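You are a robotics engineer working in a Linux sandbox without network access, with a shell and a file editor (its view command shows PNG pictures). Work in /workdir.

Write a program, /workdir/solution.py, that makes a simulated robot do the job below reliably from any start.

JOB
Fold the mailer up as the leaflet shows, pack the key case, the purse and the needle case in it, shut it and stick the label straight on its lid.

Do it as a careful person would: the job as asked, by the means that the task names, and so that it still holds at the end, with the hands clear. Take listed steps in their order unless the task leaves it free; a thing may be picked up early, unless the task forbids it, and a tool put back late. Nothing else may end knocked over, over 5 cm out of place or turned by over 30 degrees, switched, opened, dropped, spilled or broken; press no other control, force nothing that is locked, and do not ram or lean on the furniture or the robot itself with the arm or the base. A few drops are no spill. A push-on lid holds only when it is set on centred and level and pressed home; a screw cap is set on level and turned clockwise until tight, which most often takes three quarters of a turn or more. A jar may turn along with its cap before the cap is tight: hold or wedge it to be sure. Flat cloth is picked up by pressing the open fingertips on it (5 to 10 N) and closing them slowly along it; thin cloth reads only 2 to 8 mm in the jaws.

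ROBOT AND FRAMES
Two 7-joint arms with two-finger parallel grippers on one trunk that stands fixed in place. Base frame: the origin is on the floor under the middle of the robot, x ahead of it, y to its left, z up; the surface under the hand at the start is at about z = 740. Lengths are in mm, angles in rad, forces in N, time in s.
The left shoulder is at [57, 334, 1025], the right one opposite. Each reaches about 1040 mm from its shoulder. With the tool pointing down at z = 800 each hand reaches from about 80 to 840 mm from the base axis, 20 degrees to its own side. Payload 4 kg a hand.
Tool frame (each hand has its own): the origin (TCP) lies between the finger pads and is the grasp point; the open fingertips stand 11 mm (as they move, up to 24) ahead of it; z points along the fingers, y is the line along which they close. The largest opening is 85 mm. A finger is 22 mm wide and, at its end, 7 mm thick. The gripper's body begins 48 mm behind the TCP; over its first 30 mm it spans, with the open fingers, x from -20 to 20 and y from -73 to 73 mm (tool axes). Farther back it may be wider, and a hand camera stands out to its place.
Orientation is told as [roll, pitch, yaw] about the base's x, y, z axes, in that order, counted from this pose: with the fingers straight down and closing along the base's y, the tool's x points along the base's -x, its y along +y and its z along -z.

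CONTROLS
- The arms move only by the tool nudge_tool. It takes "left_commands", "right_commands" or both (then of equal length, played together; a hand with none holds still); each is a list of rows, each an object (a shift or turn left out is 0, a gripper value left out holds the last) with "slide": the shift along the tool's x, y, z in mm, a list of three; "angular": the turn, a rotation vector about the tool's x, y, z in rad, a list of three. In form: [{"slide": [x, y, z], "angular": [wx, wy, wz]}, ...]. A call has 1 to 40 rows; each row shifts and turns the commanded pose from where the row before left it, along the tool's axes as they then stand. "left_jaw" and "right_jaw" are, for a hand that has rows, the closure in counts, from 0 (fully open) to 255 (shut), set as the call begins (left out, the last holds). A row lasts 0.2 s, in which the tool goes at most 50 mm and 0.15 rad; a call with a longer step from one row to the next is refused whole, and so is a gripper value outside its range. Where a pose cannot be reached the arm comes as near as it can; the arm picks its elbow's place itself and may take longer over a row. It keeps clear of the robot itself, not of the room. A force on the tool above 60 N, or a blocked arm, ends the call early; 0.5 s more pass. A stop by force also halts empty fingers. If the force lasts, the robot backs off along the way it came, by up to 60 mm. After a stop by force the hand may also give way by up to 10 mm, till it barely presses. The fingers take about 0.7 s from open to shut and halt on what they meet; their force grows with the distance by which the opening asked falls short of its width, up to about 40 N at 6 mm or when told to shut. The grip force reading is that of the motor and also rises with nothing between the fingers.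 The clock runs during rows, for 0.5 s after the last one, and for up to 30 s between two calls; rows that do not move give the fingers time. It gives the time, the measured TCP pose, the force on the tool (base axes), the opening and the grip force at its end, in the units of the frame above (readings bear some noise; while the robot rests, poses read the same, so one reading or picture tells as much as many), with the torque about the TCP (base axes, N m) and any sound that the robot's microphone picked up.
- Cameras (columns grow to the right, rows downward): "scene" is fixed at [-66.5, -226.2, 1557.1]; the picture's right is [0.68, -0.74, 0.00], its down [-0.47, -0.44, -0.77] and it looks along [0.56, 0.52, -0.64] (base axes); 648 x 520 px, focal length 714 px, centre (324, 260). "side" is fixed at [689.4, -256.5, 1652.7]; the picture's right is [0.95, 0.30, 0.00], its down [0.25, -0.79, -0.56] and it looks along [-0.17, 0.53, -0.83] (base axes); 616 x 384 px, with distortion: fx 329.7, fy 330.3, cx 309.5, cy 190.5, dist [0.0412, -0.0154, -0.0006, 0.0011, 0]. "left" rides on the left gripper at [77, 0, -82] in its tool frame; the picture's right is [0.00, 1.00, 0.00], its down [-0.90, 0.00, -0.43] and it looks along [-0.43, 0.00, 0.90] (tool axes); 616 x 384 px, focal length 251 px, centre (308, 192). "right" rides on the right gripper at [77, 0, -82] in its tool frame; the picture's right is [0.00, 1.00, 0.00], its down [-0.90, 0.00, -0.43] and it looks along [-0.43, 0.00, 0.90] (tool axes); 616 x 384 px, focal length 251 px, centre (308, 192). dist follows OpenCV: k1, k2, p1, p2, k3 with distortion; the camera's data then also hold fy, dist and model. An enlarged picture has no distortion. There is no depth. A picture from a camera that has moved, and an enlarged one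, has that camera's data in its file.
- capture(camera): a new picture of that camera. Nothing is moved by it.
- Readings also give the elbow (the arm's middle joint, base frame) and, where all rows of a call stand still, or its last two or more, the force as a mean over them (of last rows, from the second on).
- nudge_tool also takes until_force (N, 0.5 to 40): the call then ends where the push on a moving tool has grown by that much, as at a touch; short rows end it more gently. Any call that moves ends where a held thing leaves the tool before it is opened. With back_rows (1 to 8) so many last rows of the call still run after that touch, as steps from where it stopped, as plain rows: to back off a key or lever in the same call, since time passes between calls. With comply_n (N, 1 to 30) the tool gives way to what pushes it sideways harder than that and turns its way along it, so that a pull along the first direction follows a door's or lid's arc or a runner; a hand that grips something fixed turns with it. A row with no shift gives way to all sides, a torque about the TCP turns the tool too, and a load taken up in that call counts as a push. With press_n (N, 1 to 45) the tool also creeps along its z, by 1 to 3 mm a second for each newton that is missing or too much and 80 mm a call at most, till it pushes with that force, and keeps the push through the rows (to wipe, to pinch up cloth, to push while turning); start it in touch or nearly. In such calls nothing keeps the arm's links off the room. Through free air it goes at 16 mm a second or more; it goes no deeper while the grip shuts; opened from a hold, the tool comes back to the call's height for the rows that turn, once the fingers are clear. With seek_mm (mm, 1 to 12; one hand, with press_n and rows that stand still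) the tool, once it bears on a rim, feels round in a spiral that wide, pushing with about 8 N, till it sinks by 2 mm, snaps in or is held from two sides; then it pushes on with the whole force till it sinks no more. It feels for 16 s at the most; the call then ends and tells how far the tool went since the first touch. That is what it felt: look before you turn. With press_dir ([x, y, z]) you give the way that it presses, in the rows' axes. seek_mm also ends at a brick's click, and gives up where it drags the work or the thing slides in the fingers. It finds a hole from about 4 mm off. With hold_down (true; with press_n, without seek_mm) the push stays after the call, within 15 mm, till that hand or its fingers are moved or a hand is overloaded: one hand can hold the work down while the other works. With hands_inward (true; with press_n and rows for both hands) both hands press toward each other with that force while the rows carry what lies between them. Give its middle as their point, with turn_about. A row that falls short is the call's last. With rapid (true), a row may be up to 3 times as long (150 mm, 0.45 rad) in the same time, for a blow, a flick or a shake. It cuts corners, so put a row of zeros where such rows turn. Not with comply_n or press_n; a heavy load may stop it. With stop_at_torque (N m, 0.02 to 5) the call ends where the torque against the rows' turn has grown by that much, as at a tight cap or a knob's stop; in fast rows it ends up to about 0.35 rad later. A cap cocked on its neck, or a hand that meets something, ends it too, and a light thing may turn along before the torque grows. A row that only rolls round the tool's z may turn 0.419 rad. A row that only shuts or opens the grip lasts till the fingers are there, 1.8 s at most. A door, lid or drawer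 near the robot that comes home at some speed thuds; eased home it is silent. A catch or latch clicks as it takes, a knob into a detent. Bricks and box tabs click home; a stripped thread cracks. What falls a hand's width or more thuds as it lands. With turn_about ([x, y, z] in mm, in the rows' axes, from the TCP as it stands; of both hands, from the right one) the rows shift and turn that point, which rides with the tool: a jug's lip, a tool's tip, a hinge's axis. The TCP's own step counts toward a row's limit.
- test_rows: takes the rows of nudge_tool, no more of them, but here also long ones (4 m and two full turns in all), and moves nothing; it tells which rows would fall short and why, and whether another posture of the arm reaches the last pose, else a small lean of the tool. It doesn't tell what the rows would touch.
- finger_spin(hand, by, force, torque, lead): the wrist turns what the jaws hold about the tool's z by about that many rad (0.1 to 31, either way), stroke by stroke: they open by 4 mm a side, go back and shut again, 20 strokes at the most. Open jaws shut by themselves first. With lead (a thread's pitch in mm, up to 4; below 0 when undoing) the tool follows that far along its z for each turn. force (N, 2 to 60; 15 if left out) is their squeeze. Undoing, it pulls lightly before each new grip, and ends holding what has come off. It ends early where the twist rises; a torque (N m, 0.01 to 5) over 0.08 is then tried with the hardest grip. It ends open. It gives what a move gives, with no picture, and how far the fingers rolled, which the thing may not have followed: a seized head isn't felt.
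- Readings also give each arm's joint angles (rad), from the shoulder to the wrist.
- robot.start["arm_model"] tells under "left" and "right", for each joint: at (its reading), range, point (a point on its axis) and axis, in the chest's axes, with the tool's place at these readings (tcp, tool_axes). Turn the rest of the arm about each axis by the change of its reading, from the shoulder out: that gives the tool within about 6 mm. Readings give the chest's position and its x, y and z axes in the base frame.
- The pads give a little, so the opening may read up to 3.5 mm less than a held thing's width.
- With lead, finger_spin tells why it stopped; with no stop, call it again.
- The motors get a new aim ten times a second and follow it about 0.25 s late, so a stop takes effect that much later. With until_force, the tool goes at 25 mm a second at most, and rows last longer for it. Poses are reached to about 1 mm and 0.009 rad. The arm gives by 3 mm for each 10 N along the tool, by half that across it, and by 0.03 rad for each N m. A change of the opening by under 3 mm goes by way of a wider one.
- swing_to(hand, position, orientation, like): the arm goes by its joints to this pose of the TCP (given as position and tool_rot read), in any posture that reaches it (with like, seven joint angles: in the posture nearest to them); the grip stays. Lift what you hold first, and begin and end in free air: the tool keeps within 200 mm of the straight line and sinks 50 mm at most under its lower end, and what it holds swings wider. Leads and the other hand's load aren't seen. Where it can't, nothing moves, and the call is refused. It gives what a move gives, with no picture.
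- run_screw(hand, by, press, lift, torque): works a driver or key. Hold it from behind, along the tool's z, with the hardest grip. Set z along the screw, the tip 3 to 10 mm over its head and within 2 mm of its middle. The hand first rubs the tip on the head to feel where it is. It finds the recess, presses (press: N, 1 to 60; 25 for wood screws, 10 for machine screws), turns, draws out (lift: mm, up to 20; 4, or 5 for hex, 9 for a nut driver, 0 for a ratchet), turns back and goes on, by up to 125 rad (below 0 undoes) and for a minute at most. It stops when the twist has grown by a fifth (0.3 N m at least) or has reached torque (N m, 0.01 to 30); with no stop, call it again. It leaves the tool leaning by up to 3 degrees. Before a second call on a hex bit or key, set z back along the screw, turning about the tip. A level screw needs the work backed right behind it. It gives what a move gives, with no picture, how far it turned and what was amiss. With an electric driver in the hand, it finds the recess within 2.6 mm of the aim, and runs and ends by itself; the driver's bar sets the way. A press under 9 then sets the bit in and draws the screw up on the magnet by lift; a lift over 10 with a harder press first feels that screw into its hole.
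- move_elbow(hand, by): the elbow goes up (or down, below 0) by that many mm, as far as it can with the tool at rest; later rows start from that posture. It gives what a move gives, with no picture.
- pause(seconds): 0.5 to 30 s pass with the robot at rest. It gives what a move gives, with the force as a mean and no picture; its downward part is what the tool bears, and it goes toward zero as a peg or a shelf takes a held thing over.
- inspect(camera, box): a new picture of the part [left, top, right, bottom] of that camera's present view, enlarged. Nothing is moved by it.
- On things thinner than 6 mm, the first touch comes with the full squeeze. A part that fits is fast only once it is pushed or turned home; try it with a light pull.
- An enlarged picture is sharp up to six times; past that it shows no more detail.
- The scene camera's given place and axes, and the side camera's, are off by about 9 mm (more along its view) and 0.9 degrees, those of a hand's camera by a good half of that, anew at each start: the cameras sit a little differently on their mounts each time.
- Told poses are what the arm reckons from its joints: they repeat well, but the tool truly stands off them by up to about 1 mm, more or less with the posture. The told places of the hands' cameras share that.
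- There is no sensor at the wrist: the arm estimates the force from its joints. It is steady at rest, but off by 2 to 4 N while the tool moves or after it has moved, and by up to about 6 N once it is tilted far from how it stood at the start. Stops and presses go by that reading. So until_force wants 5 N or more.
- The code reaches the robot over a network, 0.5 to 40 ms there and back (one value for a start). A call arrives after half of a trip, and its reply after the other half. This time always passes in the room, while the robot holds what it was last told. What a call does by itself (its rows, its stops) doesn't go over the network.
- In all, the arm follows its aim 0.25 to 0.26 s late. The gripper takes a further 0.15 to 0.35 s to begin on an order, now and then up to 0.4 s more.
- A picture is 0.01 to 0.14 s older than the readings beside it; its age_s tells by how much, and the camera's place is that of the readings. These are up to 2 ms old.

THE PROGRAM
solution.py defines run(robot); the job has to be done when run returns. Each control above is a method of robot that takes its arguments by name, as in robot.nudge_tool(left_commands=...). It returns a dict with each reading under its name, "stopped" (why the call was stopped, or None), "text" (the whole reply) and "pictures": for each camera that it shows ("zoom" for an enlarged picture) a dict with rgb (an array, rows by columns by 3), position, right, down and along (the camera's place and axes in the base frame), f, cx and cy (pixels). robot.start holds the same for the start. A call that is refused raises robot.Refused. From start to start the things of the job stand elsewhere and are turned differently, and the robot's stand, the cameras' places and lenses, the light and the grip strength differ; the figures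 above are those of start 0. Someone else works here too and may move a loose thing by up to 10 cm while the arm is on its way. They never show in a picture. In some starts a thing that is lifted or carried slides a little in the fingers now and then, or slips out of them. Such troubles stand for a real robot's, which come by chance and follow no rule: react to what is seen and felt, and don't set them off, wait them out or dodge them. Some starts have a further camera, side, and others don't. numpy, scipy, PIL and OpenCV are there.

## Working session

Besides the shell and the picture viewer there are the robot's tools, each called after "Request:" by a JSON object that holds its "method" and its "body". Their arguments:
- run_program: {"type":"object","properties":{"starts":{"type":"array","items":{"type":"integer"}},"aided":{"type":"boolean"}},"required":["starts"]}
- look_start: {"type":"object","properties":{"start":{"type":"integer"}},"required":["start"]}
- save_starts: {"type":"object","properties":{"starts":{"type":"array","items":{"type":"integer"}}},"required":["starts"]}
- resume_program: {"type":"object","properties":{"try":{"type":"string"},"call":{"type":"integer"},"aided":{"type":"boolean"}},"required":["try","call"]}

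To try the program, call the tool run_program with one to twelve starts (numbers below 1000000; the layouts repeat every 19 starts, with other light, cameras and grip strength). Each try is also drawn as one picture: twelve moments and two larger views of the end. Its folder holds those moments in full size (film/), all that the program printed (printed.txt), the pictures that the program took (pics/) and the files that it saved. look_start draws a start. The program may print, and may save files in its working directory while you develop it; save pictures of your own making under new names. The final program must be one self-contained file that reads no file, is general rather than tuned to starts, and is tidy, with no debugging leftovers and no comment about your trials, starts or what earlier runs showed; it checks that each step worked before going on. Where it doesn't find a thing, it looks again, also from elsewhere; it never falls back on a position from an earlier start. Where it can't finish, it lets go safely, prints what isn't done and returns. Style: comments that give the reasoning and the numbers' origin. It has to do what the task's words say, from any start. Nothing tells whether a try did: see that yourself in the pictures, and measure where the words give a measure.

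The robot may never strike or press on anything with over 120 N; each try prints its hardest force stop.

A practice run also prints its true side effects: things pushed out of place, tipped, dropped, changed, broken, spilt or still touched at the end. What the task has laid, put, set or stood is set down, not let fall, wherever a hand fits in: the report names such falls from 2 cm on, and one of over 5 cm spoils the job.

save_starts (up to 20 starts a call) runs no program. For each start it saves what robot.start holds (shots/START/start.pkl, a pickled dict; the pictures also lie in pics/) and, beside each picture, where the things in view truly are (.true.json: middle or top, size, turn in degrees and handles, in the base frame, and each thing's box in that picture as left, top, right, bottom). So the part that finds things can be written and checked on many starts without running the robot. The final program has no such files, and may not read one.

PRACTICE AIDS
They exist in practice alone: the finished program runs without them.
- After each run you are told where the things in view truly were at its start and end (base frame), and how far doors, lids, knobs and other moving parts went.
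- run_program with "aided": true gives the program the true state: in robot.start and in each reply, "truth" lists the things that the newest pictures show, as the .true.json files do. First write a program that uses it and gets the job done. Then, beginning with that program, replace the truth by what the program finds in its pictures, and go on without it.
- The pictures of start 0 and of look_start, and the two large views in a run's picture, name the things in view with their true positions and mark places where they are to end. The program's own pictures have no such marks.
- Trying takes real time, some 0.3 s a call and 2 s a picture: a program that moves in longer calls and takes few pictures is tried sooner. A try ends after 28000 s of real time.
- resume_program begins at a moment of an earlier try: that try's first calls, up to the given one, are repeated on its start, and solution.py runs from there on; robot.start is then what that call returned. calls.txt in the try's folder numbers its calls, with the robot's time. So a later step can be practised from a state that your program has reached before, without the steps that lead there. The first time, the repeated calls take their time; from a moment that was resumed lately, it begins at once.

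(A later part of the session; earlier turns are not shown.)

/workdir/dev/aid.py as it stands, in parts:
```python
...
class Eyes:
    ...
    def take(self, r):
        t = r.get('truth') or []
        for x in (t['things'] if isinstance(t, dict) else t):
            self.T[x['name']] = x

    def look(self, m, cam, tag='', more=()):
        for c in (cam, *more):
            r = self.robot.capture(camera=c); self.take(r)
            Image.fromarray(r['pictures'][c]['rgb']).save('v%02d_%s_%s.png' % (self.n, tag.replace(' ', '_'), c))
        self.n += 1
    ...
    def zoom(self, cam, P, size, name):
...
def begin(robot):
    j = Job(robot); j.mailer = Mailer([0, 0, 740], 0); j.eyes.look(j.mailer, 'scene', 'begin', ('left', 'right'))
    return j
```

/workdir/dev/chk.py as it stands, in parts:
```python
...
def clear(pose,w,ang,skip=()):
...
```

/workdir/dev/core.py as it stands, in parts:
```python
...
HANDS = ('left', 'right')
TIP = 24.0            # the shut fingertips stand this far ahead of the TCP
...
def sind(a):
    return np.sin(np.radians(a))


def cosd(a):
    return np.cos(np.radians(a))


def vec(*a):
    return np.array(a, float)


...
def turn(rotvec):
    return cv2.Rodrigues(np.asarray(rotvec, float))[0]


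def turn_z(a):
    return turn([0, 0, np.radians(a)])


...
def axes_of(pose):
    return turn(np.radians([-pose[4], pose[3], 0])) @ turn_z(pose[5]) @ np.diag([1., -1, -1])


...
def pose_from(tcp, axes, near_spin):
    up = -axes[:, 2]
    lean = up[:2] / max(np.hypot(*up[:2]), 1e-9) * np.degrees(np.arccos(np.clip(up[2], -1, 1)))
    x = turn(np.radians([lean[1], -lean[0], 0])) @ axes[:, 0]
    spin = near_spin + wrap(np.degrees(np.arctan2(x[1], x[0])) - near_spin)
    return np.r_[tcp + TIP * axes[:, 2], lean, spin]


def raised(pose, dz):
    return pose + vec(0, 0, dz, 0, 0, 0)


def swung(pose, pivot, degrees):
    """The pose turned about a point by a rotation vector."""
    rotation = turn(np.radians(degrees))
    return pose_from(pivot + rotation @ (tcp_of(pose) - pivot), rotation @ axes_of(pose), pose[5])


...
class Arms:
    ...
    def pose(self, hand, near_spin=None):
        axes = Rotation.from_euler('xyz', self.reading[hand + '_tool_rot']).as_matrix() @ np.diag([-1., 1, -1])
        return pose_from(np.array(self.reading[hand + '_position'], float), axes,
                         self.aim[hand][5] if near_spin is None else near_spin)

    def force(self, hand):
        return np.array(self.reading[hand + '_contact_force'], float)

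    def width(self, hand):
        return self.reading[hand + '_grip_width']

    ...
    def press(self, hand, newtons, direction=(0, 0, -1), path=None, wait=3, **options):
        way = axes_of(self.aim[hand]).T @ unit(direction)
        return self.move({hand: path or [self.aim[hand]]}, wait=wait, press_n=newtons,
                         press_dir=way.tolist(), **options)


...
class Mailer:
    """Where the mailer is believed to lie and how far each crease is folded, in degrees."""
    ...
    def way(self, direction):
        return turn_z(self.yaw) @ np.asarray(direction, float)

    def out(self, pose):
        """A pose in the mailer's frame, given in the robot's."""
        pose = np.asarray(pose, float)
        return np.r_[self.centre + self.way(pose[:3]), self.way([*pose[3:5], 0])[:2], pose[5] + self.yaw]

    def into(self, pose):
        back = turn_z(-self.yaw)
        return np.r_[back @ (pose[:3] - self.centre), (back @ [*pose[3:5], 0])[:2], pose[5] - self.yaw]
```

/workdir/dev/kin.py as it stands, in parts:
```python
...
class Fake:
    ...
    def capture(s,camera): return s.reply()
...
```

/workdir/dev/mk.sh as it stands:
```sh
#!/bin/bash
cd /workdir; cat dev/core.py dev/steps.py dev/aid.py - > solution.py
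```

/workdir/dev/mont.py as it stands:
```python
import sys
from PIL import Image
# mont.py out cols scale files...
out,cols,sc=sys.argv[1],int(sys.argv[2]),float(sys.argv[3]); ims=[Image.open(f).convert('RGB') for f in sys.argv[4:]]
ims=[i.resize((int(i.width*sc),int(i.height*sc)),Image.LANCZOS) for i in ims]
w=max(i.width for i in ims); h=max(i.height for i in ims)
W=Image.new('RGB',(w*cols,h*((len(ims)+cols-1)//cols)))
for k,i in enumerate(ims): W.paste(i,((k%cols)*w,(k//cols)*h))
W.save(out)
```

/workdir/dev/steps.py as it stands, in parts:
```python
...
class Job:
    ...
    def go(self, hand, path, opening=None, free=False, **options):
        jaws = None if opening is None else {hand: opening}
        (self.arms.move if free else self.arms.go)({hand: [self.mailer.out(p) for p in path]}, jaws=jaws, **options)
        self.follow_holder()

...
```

Request:
{"method": "run_program", "body": {"starts": [14,1,6,12], "aided": true}}

```text
start 14: the program crashed; ended at 13 s after 6 calls; force stops 0; side effects: none; picture: runs/059_start14/film.png
truly, at the start (base frame, mm): mailer middle [477.0, 252.0, 741.0], turned -118.0 degrees; key case middle [366.0, 452.0, 748.0], turned 36.0 degrees; mailer inside top [481.0, 250.0, 743.0], turned -118.0 degrees; purse middle [617.0, 588.0, 749.0], turned -35.0 degrees; needle case middle [513.0, 540.0, 748.0], turned -33.0 degrees; label middle [602.0, -50.0, 815.0], turned -90.0 degrees; mailer right inner wall middle [380.0, 68.0, 741.0], turned to 0.0 degrees (shut 90.0, open 0.0); mailer right wall top middle [398.0, 101.0, 741.0], turned to 0.0 degrees (shut 90.0, open 0.0); mailer right outer wall middle [415.0, 134.0, 741.0], turned to 0.0 degrees (shut 90.0, open 0.0); mailer right front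 ear middle [336.0, 188.0, 741.0], turned to -0.0 degrees (shut 90.0, open 0.0); mailer right back ear middle [504.0, 100.0, 741.0], turned to 0.0 degrees (shut 90.0, open 0.0); mailer right lid wing middle [594.0, 64.0, 741.0], turned to 0.0 degrees (shut 90.0, open 0.0); mailer front wall middle [392.0, 297.0, 741.0], turned to 0.0 degrees (shut 90.0, open 0.0); mailer back wall middle [562.0, 208.0, 741.0], turned to -0.0 degrees (shut 90.0, open 0.0); mailer left front ear middle [450.0, 405.0, 741.0], turned to -0.0 degrees (shut 90.0, open 0.0); mailer left inner wall middle [574.0, 437.0, 741.0], turned to 0.0 degrees (shut 90.0, open 0.0)
truly, at the end (base frame, mm): mailer middle [477.0, 252.0, 741.0], turned -118.0 degrees; key case middle [366.0, 452.0, 748.0], turned 36.0 degrees; mailer inside top [481.0, 250.0, 743.0], turned -118.0 degrees; purse middle [617.0, 588.0, 749.0], turned -35.0 degrees; needle case middle [513.0, 540.0, 748.0], turned -33.0 degrees; label middle [602.0, -50.0, 815.0], turned -90.0 degrees; mailer front wall middle [392.0, 297.0, 741.0], turned to 0.0 degrees (shut 90.0, open 0.0); mailer back wall middle [562.0, 208.0, 741.0], turned to -0.0 degrees (shut 90.0, open 0.0); mailer left outer wall middle [539.0, 370.0, 741.0], turned to 0.0 degrees (shut 90.0, open 0.0); mailer left front ear middle [450.0, 405.0, 741.0], turned to -0.0 degrees (shut 90.0, open 0.0); mailer right outer wall middle [415.0, 134.0, 741.0], turned to 0.0 degrees (shut 90.0, open 0.0); mailer right front ear middle [336.0, 188.0, 741.0], turned to -0.0 degrees (shut 90.0, open 0.0); mailer left wall top middle [556.0, 404.0, 741.0], turned to 0.0 degrees (shut 90.0, open 0.0); mailer left back ear middle [618.0, 317.0, 741.0], turned to 0.0 degrees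 (shut 90.0, open 0.0); mailer right back ear middle [504.0, 100.0, 741.0], turned to 0.0 degrees (shut 90.0, open 0.0); mailer right wall top middle [398.0, 101.0, 741.0], turned to 0.0 degrees (shut 90.0, open 0.0)
truly, parts that move: mailer right inner wall turns from 90 (shut) to 0 (open) degrees: 0 at the start, 0 to 0 on the way, 0 at the end; mailer right wall top turns from 90 (shut) to 0 (open) degrees: 0 at the start, 0 to 0 on the way, 0 at the end; mailer right outer wall turns from 90 (shut) to 0 (open) degrees: 0 at the start, 0 to 0 on the way, 0 at the end; mailer right front ear turns from 90 (shut) to 0 (open) degrees: -0 at the start, -0 to -0 on the way, -0 at the end; mailer right back ear turns from 90 (shut) to 0 (open) degrees: 0 at the start, 0 to 0 on the way, 0 at the end; mailer right lid wing turns from 90 (shut) to 0 (open) degrees: 0 at the start, 0 to 0 on the way, 0 at the end; mailer front wall turns from 90 (shut) to 0 (open) degrees: 0 at the start, 0 to 0 on the way, 0 at the end; mailer back wall turns from 90 (shut) to 0 (open) degrees: -0 at the start, -0 to -0 on the way, -0 at the end
begin       t0 c[477 252] y-118 p [-315 -194  220] F [0 0 0] 
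variant left 0 60 0
   STOP out of reach ['(row 9: joint 4 at its end (1 is at the shoulder); short by 6.0 mm and 0.017 rad)'] ('left', [-0.298, 0.133, -0.656, 2.534, -0.862, -0.408, -0.949])
Traceback (most recent call last):
  File "solution.py", line 764, in run
    arms.go({H:[off(70,90),off(35,2)]},jaws={H:22})
    ~~~~~~~^^^^^^^^^^^^^^^^^^^^^^^^^^^^^^^^^^^^^^^^
  File "solution.py", line 183, in go
    raise Failed('a move was stopped: ' + stopped[:90])
<run_path>.Failed: a move was stopped: out of reach

start 1: the program ran to its end; ended at 26 s after 21 calls; force stops 0; side effects: or label is still touched; picture: runs/059_start1/film.png
truly, at the start (base frame, mm): mailer middle [412.0, 205.0, 741.0], turned -101.0 degrees; key case middle [422.0, 538.0, 748.0], turned 44.0 degrees; mailer inside top [416.0, 204.0, 743.0], turned -101.0 degrees; purse middle [554.0, 427.0, 749.0], turned -57.0 degrees; needle case middle [652.0, 480.0, 748.0], turned 51.0 degrees; label middle [719.0, -3.0, 815.0], turned -98.0 degrees; mailer right inner wall middle [372.0, 1.0, 741.0], turned to 0.0 degrees (shut 90.0, open 0.0); mailer right wall top middle [380.0, 37.0, 741.0], turned to 0.0 degrees (shut 90.0, open 0.0); mailer left inner wall middle [452.0, 409.0, 741.0], turned to 0.0 degrees (shut 90.0, open 0.0); mailer right outer wall middle [387.0, 75.0, 741.0], turned to 0.0 degrees (shut 90.0, open 0.0); mailer left wall top middle [445.0, 373.0, 741.0], turned to 0.0 degrees (shut 90.0, open 0.0); mailer right back ear middle [482.0, 67.0, 741.0], turned to 0.0 degrees (shut 90.0, open 0.0); mailer right front ear middle [296.0, 103.0, 741.0], turned to -0.0 degrees (shut 90.0, open 0.0); mailer left outer wall middle [438.0, 336.0, 741.0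], turned to 0.0 degrees (shut 90.0, open 0.0); mailer left front ear middle [343.0, 344.0, 741.0], turned to -0.0 degrees (shut 90.0, open 0.0); mailer left back ear middle [529.0, 307.0, 741.0], turned to 0.0 degrees (shut 90.0, open 0.0)
truly, at the end (base frame, mm): mailer middle [412.0, 205.0, 741.0], turned -101.0 degrees; key case middle [422.0, 538.0, 748.0], turned 44.0 degrees; mailer inside top [416.0, 204.0, 743.0], turned -101.0 degrees; purse middle [554.0, 427.0, 749.0], turned -57.0 degrees; needle case middle [652.0, 480.0, 748.0], turned 51.0 degrees; label middle [716.0, -2.0, 935.0], turned -101.0 degrees; label feeder middle [755.0, -8.0, 777.0], turned -98.0 degrees; mailer right lid wing middle [578.0, 58.0, 741.0], turned to 0.0 degrees (shut 90.0, open 0.0); mailer tuck flap middle [688.0, 151.0, 741.0], turned to -0.0 degrees (shut 90.0, open 0.0); mailer lid middle [599.0, 169.0, 741.0], turned to -0.0 degrees (shut 90.0, open 0.0); mailer right back ear middle [482.0, 67.0, 741.0], turned to 0.0 degrees (shut 90.0, open 0.0); leather gusset middle [593.0, -203.0, 805.0], turned -90.0 degrees; mailer left inner wall middle [452.0, 409.0, 741.0], turned to 0.0 degrees (shut 90.0, open 0.0); mailer back wall middle [507.0, 187.0, 741.0], turned to -0.0 degrees (shut 90.0, open 0.0); mailer left wall top middle [445.0, 373.0, 741.0], turned to 0.0 degrees (shut 90.0, open 0.0); mailer left outer wall middle [438.0, 336.0, 741.0], turned to 0.0 degrees (shut 90.0, open 0.0)
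truly, parts that move: mailer right inner wall turns from 90 (shut) to 0 (open) degrees: 0 at the start, 0 to 0 on the way, 0 at the end; mailer right wall top turns from 90 (shut) to 0 (open) degrees: 0 at the start, 0 to 0 on the way, 0 at the end; mailer left inner wall turns from 90 (shut) to 0 (open) degrees: 0 at the start, 0 to 0 on the way, 0 at the end; mailer right outer wall turns from 90 (shut) to 0 (open) degrees: 0 at the start, 0 to 0 on the way, 0 at the end; mailer left wall top turns from 90 (shut) to 0 (open) degrees: 0 at the start, 0 to 0 on the way, 0 at the end; mailer right back ear turns from 90 (shut) to 0 (open) degrees: 0 at the start, 0 to 0 on the way, 0 at the end; mailer right front ear turns from 90 (shut) to 0 (open) degrees: -0 at the start, -0 to -0 on the way, -0 at the end; mailer left outer wall turns from 90 (shut) to 0 (open) degrees: 0 at the start, 0 to 0 on the way, 0 at the end
begin       t0 c[412 205] y-101 p [-277   -9  265] F [0 0 0] 
variant right -32 60 0
pinched [-31.1 -33.    0.9] w 0.3 F [ 2.  2. -1.] [0. 0. 1.] -98.0 0 [814.0, 817.0]
rolled [-32.2 -24.7  16.4] w 0.3 F [-2.  0. -5.] [ 2.  0. 14.] -98.0 0 [814.0, 844.0]
o2 [-32.2 -24.7  18.3] w 0.3 F [-3. -1. -0.] [ 2.  0. 15.] -98.0 4 [814.0, 846.0]
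up [-31.5 -73.7 102.9] w 0.3 F [-1.  3. -1.] [  1. -62.  72.] -101.0 69 [842.0, 931.0]
25 [-31.7 -31.4 139.1] w 0.3 F [ 0.  2. -2.] [ -0.  -7. 117.] -102.0 43 [898.0, 967.0]
0 [-31.8 -33.2 131.7] w 0.3 F [ 0.  0. -2.] [ -1.  -3. 120.] -101.0 25 [912.0, 958.0]

start 6: the program ran to its end; ended at 33 s after 29 calls; force stops 0; side effects: or label is still touched; picture: runs/059_start6/film.png
truly, at the start (base frame, mm): mailer middle [474.0, 230.0, 741.0], turned -85.0 degrees; key case middle [637.0, 472.0, 748.0], turned -154.0 degrees; mailer inside top [477.0, 230.0, 743.0], turned -85.0 degrees; purse middle [513.0, 636.0, 749.0], turned 64.0 degrees; needle case middle [501.0, 528.0, 748.0], turned -105.0 degrees; label middle [733.0, -69.0, 815.0], turned -87.0 degrees; mailer right front ear middle [390.0, 99.0, 741.0], turned to -0.0 degrees (shut 90.0, open 0.0); mailer right wall top middle [488.0, 60.0, 741.0], turned to 0.0 degrees (shut 90.0, open 0.0); mailer right outer wall middle [485.0, 97.0, 741.0], turned to 0.0 degrees (shut 90.0, open 0.0); mailer right inner wall middle [492.0, 22.0, 741.0], turned to 0.0 degrees (shut 90.0, open 0.0); mailer front wall middle [378.0, 221.0, 741.0], turned to 0.0 degrees (shut 90.0, open 0.0); mailer left inner wall middle [455.0, 437.0, 741.0], turned to 0.0 degrees (shut 90.0, open 0.0); mailer left wall top middle [459.0, 400.0, 741.0], turned to 0.0 degrees (shut 90.0, open 0.0); mailer left outer wall middle [462.0, 362.0, 741.0], turned to 0.0 degrees (shut 90.0, open 0.0); mailer right back ear middle [579.0, 116.0, 741.0], turned to 0.0 degrees (shut 90.0, open 0.0); mailer left front ear middle [368.0, 344.0, 741.0], turned to -0.0 degrees (shut 90.0, open 0.0)
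truly, at the end (base frame, mm): mailer middle [474.0, 230.0, 741.0], turned -85.0 degrees; key case middle [637.0, 472.0, 748.0], turned -154.0 degrees; mailer inside top [477.0, 230.0, 743.0], turned -85.0 degrees; purse middle [513.0, 636.0, 749.0], turned 64.0 degrees; needle case middle [501.0, 528.0, 748.0], turned -105.0 degrees; label middle [729.0, -70.0, 933.0], turned -89.0 degrees; label feeder middle [768.0, -68.0, 777.0], turned -86.0 degrees; leather gusset middle [643.0, -203.0, 805.0], turned -90.0 degrees; plain wall middle [695.0, -255.0, 805.0], turned -90.0 degrees; mailer right lid wing middle [674.0, 134.0, 741.0], turned to 0.0 degrees (shut 90.0, open 0.0); pocket wall middle [584.0, -255.0, 805.0], turned -90.0 degrees; mailer right back ear middle [579.0, 116.0, 741.0], turned to 0.0 degrees (shut 90.0, open 0.0); mailer right inner wall middle [492.0, 22.0, 741.0], turned to 0.0 degrees (shut 90.0, open 0.0); wall stand middle [640.0, -255.0, 754.0], turned -90.0 degrees; mailer right wall top middle [488.0, 60.0, 741.0], turned to 0.0 degrees (shut 90.0, open 0.0); leather gusset middle [643.0, -307.0, 805.0], turned -90.0 degrees
truly, parts that move: mailer right front ear turns from 90 (shut) to 0 (open) degrees: -0 at the start, -0 to -0 on the way, -0 at the end; mailer right wall top turns from 90 (shut) to 0 (open) degrees: 0 at the start, 0 to 0 on the way, 0 at the end; mailer right outer wall turns from 90 (shut) to 0 (open) degrees: 0 at the start, 0 to 0 on the way, 0 at the end; mailer right inner wall turns from 90 (shut) to 0 (open) degrees: 0 at the start, 0 to 0 on the way, 0 at the end; mailer front wall turns from 90 (shut) to 0 (open) degrees: 0 at the start, 0 to 0 on the way, 0 at the end; mailer left inner wall turns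 from 90 (shut) to 0 (open) degrees: 0 at the start, 0 to 0 on the way, 0 at the end; mailer left wall top turns from 90 (shut) to 0 (open) degrees: 0 at the start, 0 to 0 on the way, 0 at the end; mailer left outer wall turns from 90 (shut) to 0 (open) degrees: 0 at the start, 0 to 0 on the way, 0 at the end
begin       t0 c[474 230] y-85 p [-257  -13  299] F [0 0 0] 
variant right -32 40 0
pinched [-32.3 -32.6   1.6] w 0.5 F [0. 0. 2.] [0. 0. 1.] -87.0 0 [814.0, 817.0]
rolled [-32.7 -28.6  12.3] w 0.5 F [-1.  1.  2.] [ 0.  0. 10.] -87.0 0 [814.0, 837.0]
o2 [-32.6 -28.6  12.3] w 0.5 F [-1.  4.  0.] [ 0.  0. 10.] -87.0 0 [814.0, 837.0]
o3 [-32.7 -28.7  12.4] w 0.5 F [-3.  7. -2.] [ 0.  0. 10.] -87.0 0 [814.0, 837.0]
o4 [-32.5 -29.1  12.6] w 0.5 F [-2. 10. -4.] [ 0.  0. 11.] -87.0 0 [814.0, 837.0]
o6 [-32.1 -29.9  12.6] w 0.5 F [-2. 10. -5.] [ 1. -0. 11.] -87.0 0 [814.0, 837.0]
o8 [-31.6 -31.   13.4] w 0.5 F [-0.  5. -1.] [ 1. -1. 12.] -86.0 4 [814.0, 839.0]
up [ -31.9 -105.4   75.9] w 0.5 F [0. 1. 1.] [  0. -87.  49.] -91.0 54 [824.0, 903.0]
25 [-32.2 -31.6 137.7] w 0.5 F [ 0. -0. -0.] [ -0.  -9. 115.] -91.0 43 [896.0, 965.0]
0 [-32.3 -33.3 131.2] w 0.5 F [0. 1. 0.] [  1.  -4. 118.] -89.0 24 [911.0, 956.0]

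start 12: the program crashed; ended at 9 s after 6 calls; force stops 0; side effects: none; picture: runs/059_start12/film.png
truly, at the start (base frame, mm): mailer middle [516.0, 251.0, 741.0], turned -89.0 degrees; key case middle [454.0, 633.0, 748.0], turned 70.0 degrees; mailer inside top [520.0, 251.0, 743.0], turned -89.0 degrees; purse middle [682.0, 603.0, 749.0], turned 159.0 degrees; needle case middle [645.0, 478.0, 748.0], turned 106.0 degrees; label middle [651.0, 0.0, 815.0], turned -75.0 degrees; mailer right front ear middle [425.0, 126.0, 741.0], turned to -0.0 degrees (shut 90.0, open 0.0); mailer left inner wall middle [511.0, 459.0, 741.0], turned to 0.0 degrees (shut 90.0, open 0.0); mailer right wall top middle [521.0, 80.0, 741.0], turned to 0.0 degrees (shut 90.0, open 0.0); mailer right inner wall middle [521.0, 43.0, 741.0], turned to 0.0 degrees (shut 90.0, open 0.0); mailer right outer wall middle [520.0, 118.0, 741.0], turned to 0.0 degrees (shut 90.0, open 0.0); mailer left wall top middle [512.0, 421.0, 741.0], turned to 0.0 degrees (shut 90.0, open 0.0); mailer front wall middle [421.0, 248.0, 741.0], turned to 0.0 degrees (shut 90.0, open 0.0); mailer left outer wall middle [513.0, 384.0, 741.0], turned to 0.0 degrees (shut 90.0, open 0.0); mailer left front ear middle [419.0, 371.0, 741.0], turned to -0.0 degrees (shut 90.0, open 0.0); mailer left back ear middle [608.0, 375.0, 741.0], turned to 0.0 degrees (shut 90.0, open 0.0)
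truly, at the end (base frame, mm): mailer middle [516.0, 251.0, 741.0], turned -89.0 degrees; key case middle [454.0, 633.0, 748.0], turned 70.0 degrees; mailer inside top [520.0, 251.0, 743.0], turned -89.0 degrees; purse middle [682.0, 603.0, 749.0], turned 159.0 degrees; needle case middle [645.0, 478.0, 748.0], turned 106.0 degrees; label middle [651.0, 0.0, 815.0], turned -75.0 degrees; mailer front wall middle [421.0, 248.0, 741.0], turned to 0.0 degrees (shut 90.0, open 0.0); mailer back wall middle [612.0, 253.0, 741.0], turned to -0.0 degrees (shut 90.0, open 0.0); mailer left outer wall middle [513.0, 384.0, 741.0], turned to 0.0 degrees (shut 90.0, open 0.0); mailer left front ear middle [419.0, 371.0, 741.0], turned to -0.0 degrees (shut 90.0, open 0.0); mailer right outer wall middle [520.0, 118.0, 741.0], turned to 0.0 degrees (shut 90.0, open 0.0); mailer right front ear middle [425.0, 126.0, 741.0], turned to -0.0 degrees (shut 90.0, open 0.0); mailer left back ear middle [608.0, 375.0, 741.0], turned to 0.0 degrees (shut 90.0, open 0.0); mailer left wall top middle [512.0, 421.0, 741.0], turned to 0.0 degrees (shut 90.0, open 0.0); mailer right back ear middle [614.0, 130.0, 741.0], turned to 0.0 degrees (shut 90.0, open 0.0); mailer right wall top middle [521.0, 80.0, 741.0], turned to 0.0 degrees (shut 90.0, open 0.0)
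truly, parts that move: mailer right front ear turns from 90 (shut) to 0 (open) degrees: -0 at the start, -0 to -0 on the way, -0 at the end; mailer left inner wall turns from 90 (shut) to 0 (open) degrees: 0 at the start, 0 to 0 on the way, 0 at the end; mailer right wall top turns from 90 (shut) to 0 (open) degrees: 0 at the start, 0 to 0 on the way, 0 at the end; mailer right inner wall turns from 90 (shut) to 0 (open) degrees: 0 at the start, 0 to 0 on the way, 0 at the end; mailer right outer wall turns from 90 (shut) to 0 (open) degrees: 0 at the start, 0 to 0 on the way, 0 at the end; mailer left wall top turns from 90 (shut) to 0 (open) degrees: 0 at the start, 0 to 0 on the way, 0 at the end; mailer front wall turns from 90 (shut) to 0 (open) degrees: 0 at the start, 0 to 0 on the way, 0 at the end; mailer left outer wall turns from 90 (shut) to 0 (open) degrees: 0 at the start, 0 to 0 on the way, 0 at the end
begin       t0 c[516 251] y-89 p [-331  -32  241] F [0 0 0] 
variant left -30 60 -25
   STOP out of reach ['(row 9: joint 4 at its end (1 is at the shoulder); short by 29.0 mm and 0.087 rad)'] ('left', [-0.731, 0.398, -1.093, 2.529, -0.6, -0.621, -0.869])
Traceback (most recent call last):
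  File "solution.py", line 764, in run
    arms.go({H:[off(70,90),off(35,2)]},jaws={H:22})
    ~~~~~~~^^^^^^^^^^^^^^^^^^^^^^^^^^^^^^^^^^^^^^^^
  File "solution.py", line 183, in go
    raise Failed('a move was stopped: ' + stopped[:90])
<run_path>.Failed: a move was stopped: out of reach
```

```bash
cd /workdir; python dev/mont.py tmp/m.png 3 0.8 runs/059_start1/z25.png runs/059_start1/z0.png runs/059_start1/w05_25.png runs/059_start6/z25.png runs/059_start6/z0.png runs/059_start6/w10_0.png
```

```text
(no output)
```

View /workdir/tmp/m.png

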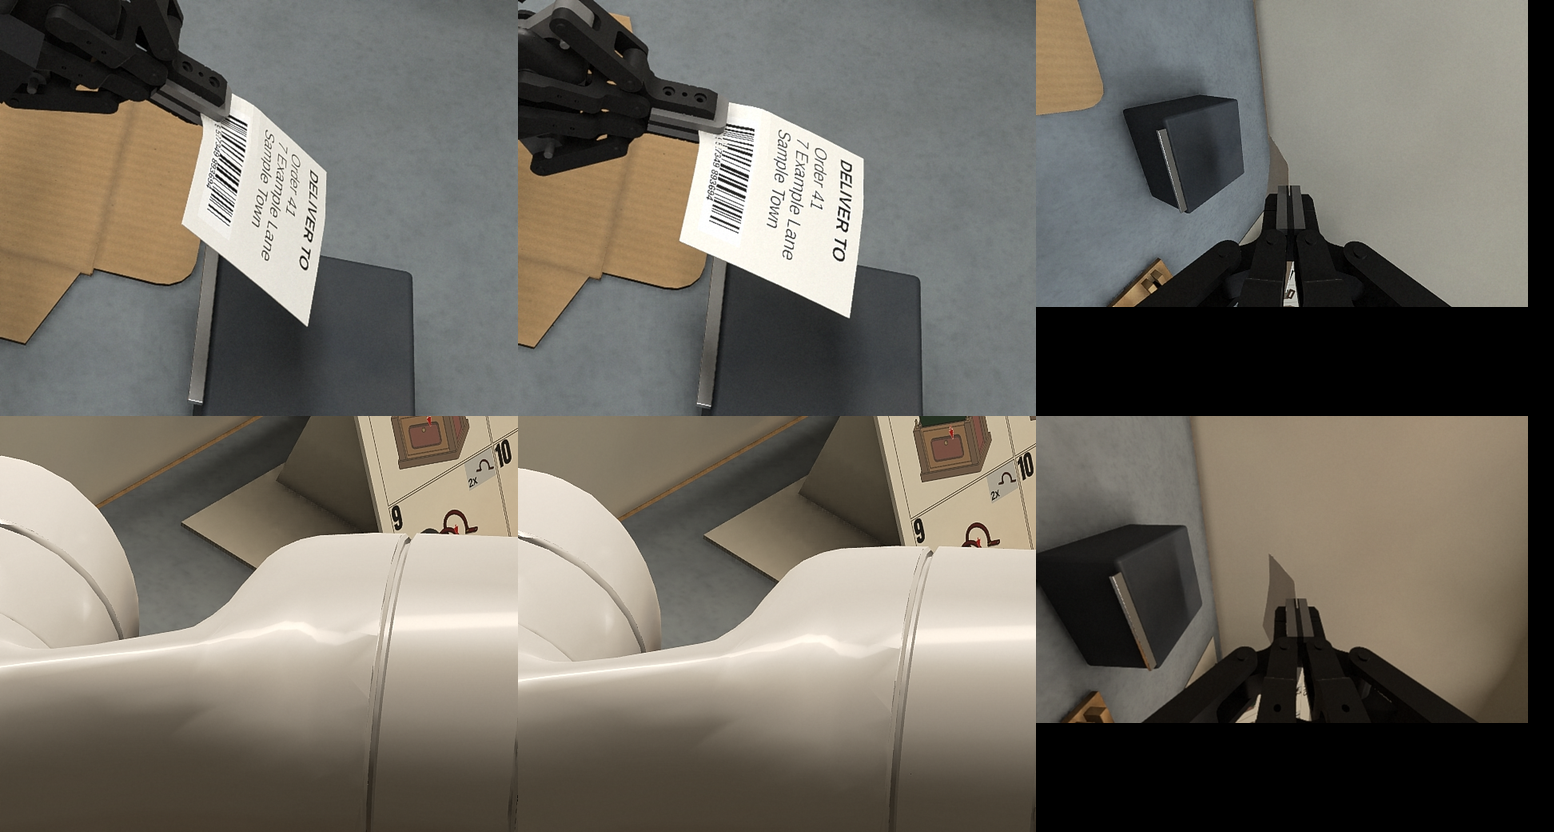

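```bash
cd /workdir; cat > tmp/lab5.py <<'EOF'
PINCH=vec(-32,-33,0.8); HINGE=vec(0,-15.3,0.5)
def label_pose(roll, askew=0):
    axes=turn_z(askew)@turn([np.radians(-2),0,0])@np.array([[-1.,0,0],[0,0,1],[0,1,0]]).T
    return swung(pose_from(PINCH-TIP*axes[:,2],axes,180),HINGE,(-roll,0,0))

def run(robot):
    j=begin(robot); m=j.mailer; arms=j.arms; E=j.eyes
    arms.aim={'left':arms.pose('left',90),'right':arms.pose('right',0)}
    E.look(m,'right','x')
    t=E.T['label']; c=np.array(t['centre']); yaw=t['yaw']; F=Mailer(c,yaw); H='right'
    idle=np.zeros(3)
    def look(tag,z=False):
        r=robot.capture(camera='left'); E.take(r); E.n+=1
        if z: E.zoom('scene',E.T['label']['centre'],240,'z%02d_%s'%(E.n,tag))
        t=E.T['label']; b=E.T['mailer']; B=Mailer([*b['centre'][:2],740],b['yaw']); f=turn_z(-yaw)@(arms.force(H)-idle); lc=B.into(np.r_[t['centre'],0,0,0])[:3].round()
        print(tag,B.into(arms.pose(H))[:3],'w',arms.width(H),'F',f.round(),'lab',lc,t['yaw']-b['yaw'],t['tilt'],t['foot_top_z'],'box',b['centre'][:2],b['yaw'],*arms.heard); arms.heard.clear()
    g=label_pose(0)
    arms.go({H:[raised(arms.aim[H],60),np.r_[raised(arms.aim[H],60)[:5],F.out(g)[5]]]})
    arms.go({H:[F.out(g+vec(0,-70,90,0,0,0)),F.out(g+vec(0,-35,2,0,0,0))]},jaws={H:22})
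    arms.go({H:[F.out(g)]},speed=40,wait=2); idle=arms.force(H)
    arms.go({H:[F.out(g)]},jaws={H:0},wait=5,loaded=True)
    arms.go({H:[F.out(label_pose(b)) for b in np.linspace(0,60,6)]},speed=20,spin_rate=25,loaded=True)
    arms.go({H:[F.out(label_pose(60)+vec(0,-5,9,0,0,0))]},speed=8,loaded=True)
    arms.go({H:[F.out(label_pose(55)+vec(0,-10,110,0,0,0))]},speed=80); look('off')
    L=Mailer(m.centre+m.way((22,0,72.5)),m.yaw)
    at=lambda roll,a,dz=0:L.out(label_pose(roll)+vec(0,61*(1-cosd(a)),61*sind(a)+dz,0,0,0))
    arms.go({H:[at(15,28,70),at(0,28,15)]},speed=150); idle=arms.force(H); look('over',1)
    for roll,a in ((0,28),(0,22),(8,16),(16,10),(24,5),(30,0)):
        arms.go({H:[at(roll,a)]},speed=15,spin_rate=15,loaded=True,wait=1); look('a%d'%a,1)
    tap=lambda u,v:L.out(vec(u,v,0,0,0,90))
    arms.go({'left':[np.r_[arms.aim['left'][:5],tap(0,0)[5]]]})
    arms.go({'left':[raised(tap(0,28),90),raised(tap(0,28),4)]},jaws={'left':0})
    arms.press('left',8,hold_down=True); look('held',1)
    arms.go({H:[at(36,0,2)]},jaws={H:6},wait=3,loaded=True); look('open',1)
    p=arms.aim[H]; back=np.r_[-axes_of(p)[:,2],0,0,0]
    arms.go({H:[p+25*back]},speed=25); look('out',1)
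    arms.go({H:[p+120*back+vec(0,-150,0,0,0,0)]})
    arms.go({'left':[raised(tap(0,28),30)]}); look('free',1)
    for u,v in ((0,0),(-31,31),(31,31),(-31,0),(31,0),(0,-31),(-31,-31),(31,-31)):
        arms.go({'left':[raised(tap(u,v),12),raised(tap(u,v),1)]},speed=100); arms.press('left',10,wait=5); arms.go({'left':[raised(tap(u,v),12)]},speed=100)
    arms.go({'left':[raised(tap(-100,0),150)]}); look('done',1)
EOF
dev/mk.sh < tmp/lab5.py
```

```text
(no output)
```

Request:
{"method": "resume_program", "body": {"try": "runs/049_start12", "call": 444, "aided": true}}

```text
start 12: the program crashed; ended at 759 s after 3 calls; force stops 0; side effects: none; picture: runs/060_start12/film.png
truly, at the start (base frame, mm): mailer middle [516.0, 251.0, 741.0], turned -89.0 degrees; key case middle [454.0, 633.0, 748.0], turned 70.0 degrees; mailer inside top [520.0, 251.0, 743.0], turned -89.0 degrees; purse middle [682.0, 603.0, 749.0], turned 159.0 degrees; needle case middle [645.0, 478.0, 748.0], turned 106.0 degrees; label middle [651.0, 0.0, 815.0], turned -75.0 degrees; mailer right front ear middle [425.0, 126.0, 741.0], turned to -0.0 degrees (shut 90.0, open 0.0); mailer left inner wall middle [511.0, 459.0, 741.0], turned to 0.0 degrees (shut 90.0, open 0.0); mailer right wall top middle [521.0, 80.0, 741.0], turned to 0.0 degrees (shut 90.0, open 0.0); mailer right inner wall middle [521.0, 43.0, 741.0], turned to 0.0 degrees (shut 90.0, open 0.0); mailer right outer wall middle [520.0, 118.0, 741.0], turned to 0.0 degrees (shut 90.0, open 0.0); mailer left wall top middle [512.0, 421.0, 741.0], turned to 0.0 degrees (shut 90.0, open 0.0); mailer front wall middle [421.0, 248.0, 741.0], turned to 0.0 degrees (shut 90.0, open 0.0); mailer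 left outer wall middle [513.0, 384.0, 741.0], turned to 0.0 degrees (shut 90.0, open 0.0); mailer left front ear middle [419.0, 371.0, 741.0], turned to -0.0 degrees (shut 90.0, open 0.0); mailer left back ear middle [608.0, 375.0, 741.0], turned to 0.0 degrees (shut 90.0, open 0.0)
truly, at the end (base frame, mm): label middle [650.0, 0.0, 815.0], turned -75.0 degrees; mailer left wall top middle [604.0, 362.0, 810.0], turned to 92.4 degrees (shut 90.0, open 0.0); mailer left outer wall middle [604.0, 365.0, 776.0], turned to 89.6 degrees (shut 90.0, open 0.0); mailer left lid wing middle [605.0, 355.0, 782.0], turned to 88.1 degrees (shut 90.0, open 0.0); label feeder middle [686.0, 9.0, 777.0], turned -75.0 degrees; mailer left inner wall middle [604.0, 359.0, 776.0], turned to 87.9 degrees (shut 90.0, open 0.0); mailer right wall top middle [600.0, 172.0, 810.0], turned to 92.6 degrees (shut 90.0, open 0.0); mailer right outer wall middle [600.0, 168.0, 776.0], turned to 89.6 degrees (shut 90.0, open 0.0); mailer right lid wing middle [601.0, 179.0, 782.0], turned to 88.1 degrees (shut 90.0, open 0.0); mailer right inner wall middle [600.0, 175.0, 776.0], turned to 87.8 degrees (shut 90.0, open 0.0); leather gusset middle [643.0, -153.0, 805.0], turned -90.0 degrees; mailer lid middle [603.0, 267.0, 808.0], turned to 91.1 degrees (shut 90.0, open 0.0); mailer tuck flap middle [543.0, 268.0, 775.0], turned to 88.5 degrees (shut 90.0, open 0.0); mailer back wall middle [663.0, 265.0, 776.0], turned to 91.1 degrees (shut 90.0, open 0.0); mailer front wall middle [540.0, 268.0, 776.0], turned to 88.0 degrees (shut 90.0, open 0.0); pocket wall middle [584.0, -205.0, 805.0], turned -90.0 degrees
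truly, parts that move: mailer right front ear turns from 90 (shut) to 0 (open) degrees: -0 at the start, -0 to -0 on the way, -0 at the end; mailer left inner wall turns from 90 (shut) to 0 (open) degrees: 0 at the start, 0 to 87.9 on the way, 87.9 at the end; mailer right wall top turns from 90 (shut) to 0 (open) degrees: 0 at the start, 0 to 92.6 on the way, 92.6 at the end; mailer right inner wall turns from 90 (shut) to 0 (open) degrees: 0 at the start, 0 to 87.8 on the way, 87.8 at the end; mailer right outer wall turns from 90 (shut) to 0 (open) degrees: 0 at the start, 0 to 89.6 on the way, 89.6 at the end; mailer left wall top turns from 90 (shut) to 0 (open) degrees: 0 at the start, 0 to 92.4 on the way, 92.4 at the end; mailer front wall turns from 90 (shut) to 0 (open) degrees: 0 at the start, 0 to 88 on the way, 88 at the end; mailer left outer wall turns from 90 (shut) to 0 (open) degrees: 0 at the start, 0 to 89.6 on the way, 89.6 at the end
Traceback (most recent call last):
  File "solution.py", line 751, in run
    j=begin(robot); m=j.mailer; arms=j.arms; E=j.eyes
  File "solution.py", line 743, in begin
    j = Job(robot); j.mailer = Mailer([0, 0, 740], 0); j.eyes.look(j.mailer, 'scene', 'begin', ('left', 'right'))
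                                                       ~~~~~~~~~~~^^^^^^^^^^^^^^^^^^^^^^^^^^^^^^^^^^^^^^^^^^^^^^^
  File "solution.py", line 720, in look
    t = self.T['mailer']
        ~~~~~~^^^^^^^^^^
KeyError: 'mailer'
```

```bash
cd /workdir; python - <<'EOF'
s=open('dev/aid.py').read()
s=s.replace("""            self.T[x['name']] = x
""","""            self.T[x['name']] = x
        new = {x['name']: x for x in (t['things'] if isinstance(t, dict) else t)}
        if 'mailer' not in new and 'mailer left outer wall' in new and 'mailer right outer wall' in new:
            a, b = (np.array(new['mailer %s outer wall' % s]['pivot']) for s in HANDS)
            self.T['mailer'] = dict(centre=list((a + b) / 2), yaw=round(np.degrees(np.arctan2(*(b - a)[1::-1])), 1), tilt=0)
""")
open('dev/aid.py','w').write(s)
EOF
dev/mk.sh < tmp/lab5.py
```

```text
(no output)
```

Request:
{"method": "resume_program", "body": {"try": "runs/049_start12", "call": 444, "aided": true}}

```text
start 12: the program ran to its end; ended at 841 s after 76 calls; force stops 0; side effects: none; picture: runs/061_start12/film.png
truly, at the start (base frame, mm): mailer middle [516.0, 251.0, 741.0], turned -89.0 degrees; key case middle [454.0, 633.0, 748.0], turned 70.0 degrees; mailer inside top [520.0, 251.0, 743.0], turned -89.0 degrees; purse middle [682.0, 603.0, 749.0], turned 159.0 degrees; needle case middle [645.0, 478.0, 748.0], turned 106.0 degrees; label middle [651.0, 0.0, 815.0], turned -75.0 degrees; mailer right front ear middle [425.0, 126.0, 741.0], turned to -0.0 degrees (shut 90.0, open 0.0); mailer left inner wall middle [511.0, 459.0, 741.0], turned to 0.0 degrees (shut 90.0, open 0.0); mailer right wall top middle [521.0, 80.0, 741.0], turned to 0.0 degrees (shut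 90.0, open 0.0); mailer right inner wall middle [521.0, 43.0, 741.0], turned to 0.0 degrees (shut 90.0, open 0.0); mailer right outer wall middle [520.0, 118.0, 741.0], turned to 0.0 degrees (shut 90.0, open 0.0); mailer left wall top middle [512.0, 421.0, 741.0], turned to 0.0 degrees (shut 90.0, open 0.0); mailer front wall middle [421.0, 248.0, 741.0], turned to 0.0 degrees (shut 90.0, open 0.0); mailer left outer wall middle [513.0, 384.0, 741.0], turned to 0.0 degrees (shut 90.0, open 0.0); mailer left front ear middle [419.0, 371.0, 741.0], turned to -0.0 degrees (shut 90.0, open 0.0); mailer left back ear middle [608.0, 375.0, 741.0], turned to 0.0 degrees (shut 90.0, open 0.0)
truly, at the end (base frame, mm): mailer middle [602.0, 266.0, 741.0], turned -91.0 degrees; label middle [605.0, 243.0, 810.0], turned -90.0 degrees; mailer left wall top middle [603.0, 361.0, 810.0], turned to 92.0 degrees (shut 90.0, open 0.0); mailer right front ear middle [566.0, 172.0, 776.0], turned to 89.5 degrees (shut 90.0, open 0.0); mailer right wall top middle [601.0, 171.0, 810.0], turned to 92.1 degrees (shut 90.0, open 0.0); mailer lid middle [602.0, 266.0, 808.0], turned to 91.2 degrees (shut 90.0, open 0.0); mailer right lid wing middle [602.0, 178.0, 782.0], turned to 88.1 degrees (shut 90.0, open 0.0); mailer right outer wall middle [601.0, 168.0, 776.0], turned to 89.6 degrees (shut 90.0, open 0.0); mailer right inner wall middle [601.0, 174.0, 776.0], turned to 88.3 degrees (shut 90.0, open 0.0); mailer left lid wing middle [604.0, 354.0, 782.0], turned to 88.1 degrees (shut 90.0, open 0.0); mailer front wall middle [539.0, 267.0, 776.0], turned to 88.0 degrees (shut 90.0, open 0.0); mailer left inner wall middle [603.0, 358.0, 776.0], turned to 88.4 degrees (shut 90.0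, open 0.0); mailer tuck flap middle [543.0, 267.0, 775.0], turned to 88.4 degrees (shut 90.0, open 0.0); mailer left outer wall middle [603.0, 365.0, 776.0], turned to 89.6 degrees (shut 90.0, open 0.0); mailer left front ear middle [568.0, 362.0, 776.0], turned to 89.5 degrees (shut 90.0, open 0.0); mailer back wall middle [663.0, 265.0, 776.0], turned to 91.0 degrees (shut 90.0, open 0.0)
truly, parts that move: mailer right front ear turns from 90 (shut) to 0 (open) degrees: -0 at the start, -0 to 89.5 on the way, 89.5 at the end; mailer left inner wall turns from 90 (shut) to 0 (open) degrees: 0 at the start, 0 to 88.4 on the way, 88.4 at the end; mailer right wall top turns from 90 (shut) to 0 (open) degrees: 0 at the start, 0 to 92.6 on the way, 92.1 at the end; mailer right inner wall turns from 90 (shut) to 0 (open) degrees: 0 at the start, 0 to 88.3 on the way, 88.3 at the end; mailer right outer wall turns from 90 (shut) to 0 (open) degrees: 0 at the start, 0 to 89.6 on the way, 89.6 at the end; mailer left wall top turns from 90 (shut) to 0 (open) degrees: 0 at the start, 0 to 92.4 on the way, 92 at the end; mailer front wall turns from 90 (shut) to 0 (open) degrees: 0 at the start, 0 to 88 on the way, 88 at the end; mailer left outer wall turns from 90 (shut) to 0 (open) degrees: 0 at the start, 0 to 89.6 on the way, 89.6 at the end
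begin       t759 c[602 266] y-91 p [-200   -1  163] F [0 3 0] front=88 back=91 lid=91 flap=88 lo=90 lt=92 li=88 lw=88 ro=90 rt=93 ri=88 rw=88
x           t759 c[602 266] y-91 p [240  -9 170] F [ 1  1 -1] 
off [244.5  10.3 200.5] w 0.3 F [2. 2. 1.] lab [271.  32. 168.] 13.200000000000003 65 [865.0, 952.0] box [np.float64(602.0), np.float64(266.5)] -91.2
over [-10.8 -25.7 117.7] w 0.3 F [0. 0. 0.] lab [ 23.   7. 105.] -2.0 23 [823.0, 866.0] box [602.0, 267.0] -91.0
a28 [ -9.9 -25.  101.6] w 0.3 F [0. 1. 0.] lab [23.  7. 91.] -1.0 21 [812.0, 850.0] box [602.0, 267.0] -91.0
a22 [ -9.5 -27.3  95.6] w 0.3 F [1. 2. 1.] lab [23.  6. 87.] -1.0 17 [812.0, 842.0] box [602.0, 267.0] -91.0
a16 [-10.1 -29.5  91.9] w 0.3 F [1. 1. 1.] lab [23.  4. 83.] 0.0 14 [812.0, 835.0] box [602.0, 267.0] -91.0
a10 [-10.2 -30.2  88.4] w 0.3 F [ 1.  0. -0.] lab [23.  4. 82.] 1.0 10 [812.0, 832.0] box [602.0, 267.0] -91.0
a5 [-10.1 -30.1  85.8] w 0.3 F [1. 0. 1.] lab [23.  3. 81.] 1.0 7 [812.0, 831.0] box [602.0, 267.0] -91.0
a0 [-10.1 -29.6  81.9] w 0.3 F [2. 0. 1.] lab [23.  3. 79.] 1.0 1 [810.0, 828.0] box [602.0, 267.0] -91.0
held [ -9.8 -29.4  81.1] w 0.3 F [ 1.  2. -2.] lab [23.  3. 78.] 1.0 2 [809.0, 827.0] box [602.0, 267.0] -91.0
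open [-11.  -28.3  85.5] w 7.1 F [2. 1. 0.] lab [22.  2. 79.] 1.0 2 [809.0, 829.0] box [602.0, 266.0] -91.0
out [-11.  -48.9 101. ] w 7.1 F [ 3.  2. -1.] lab [22.  2. 71.] 1.0 2 [809.0, 814.0] box [602.0, 266.0] -91.0
free [ 138.3 -121.   159.1] w 7.1 F [2. 2. 0.] lab [22.  2. 71.] 1.0 2 [808.0, 814.0] box [602.0, 266.0] -91.0
done [ 138.3 -121.   159.1] w 7.1 F [1. 2. 1.] lab [23.  3. 70.] 1.0 2 [808.0, 812.0] box [602.0, 266.0] -91.0
```

```bash
cd /workdir; python dev/mont.py tmp/m.png 3 0.7 runs/061_start12/z*a22.png runs/061_start12/z*a0.png runs/061_start12/z*held.png runs/061_start12/z*out.png runs/061_start12/z*free.png runs/061_start12/z*done.png
```

```text
(no output)
```

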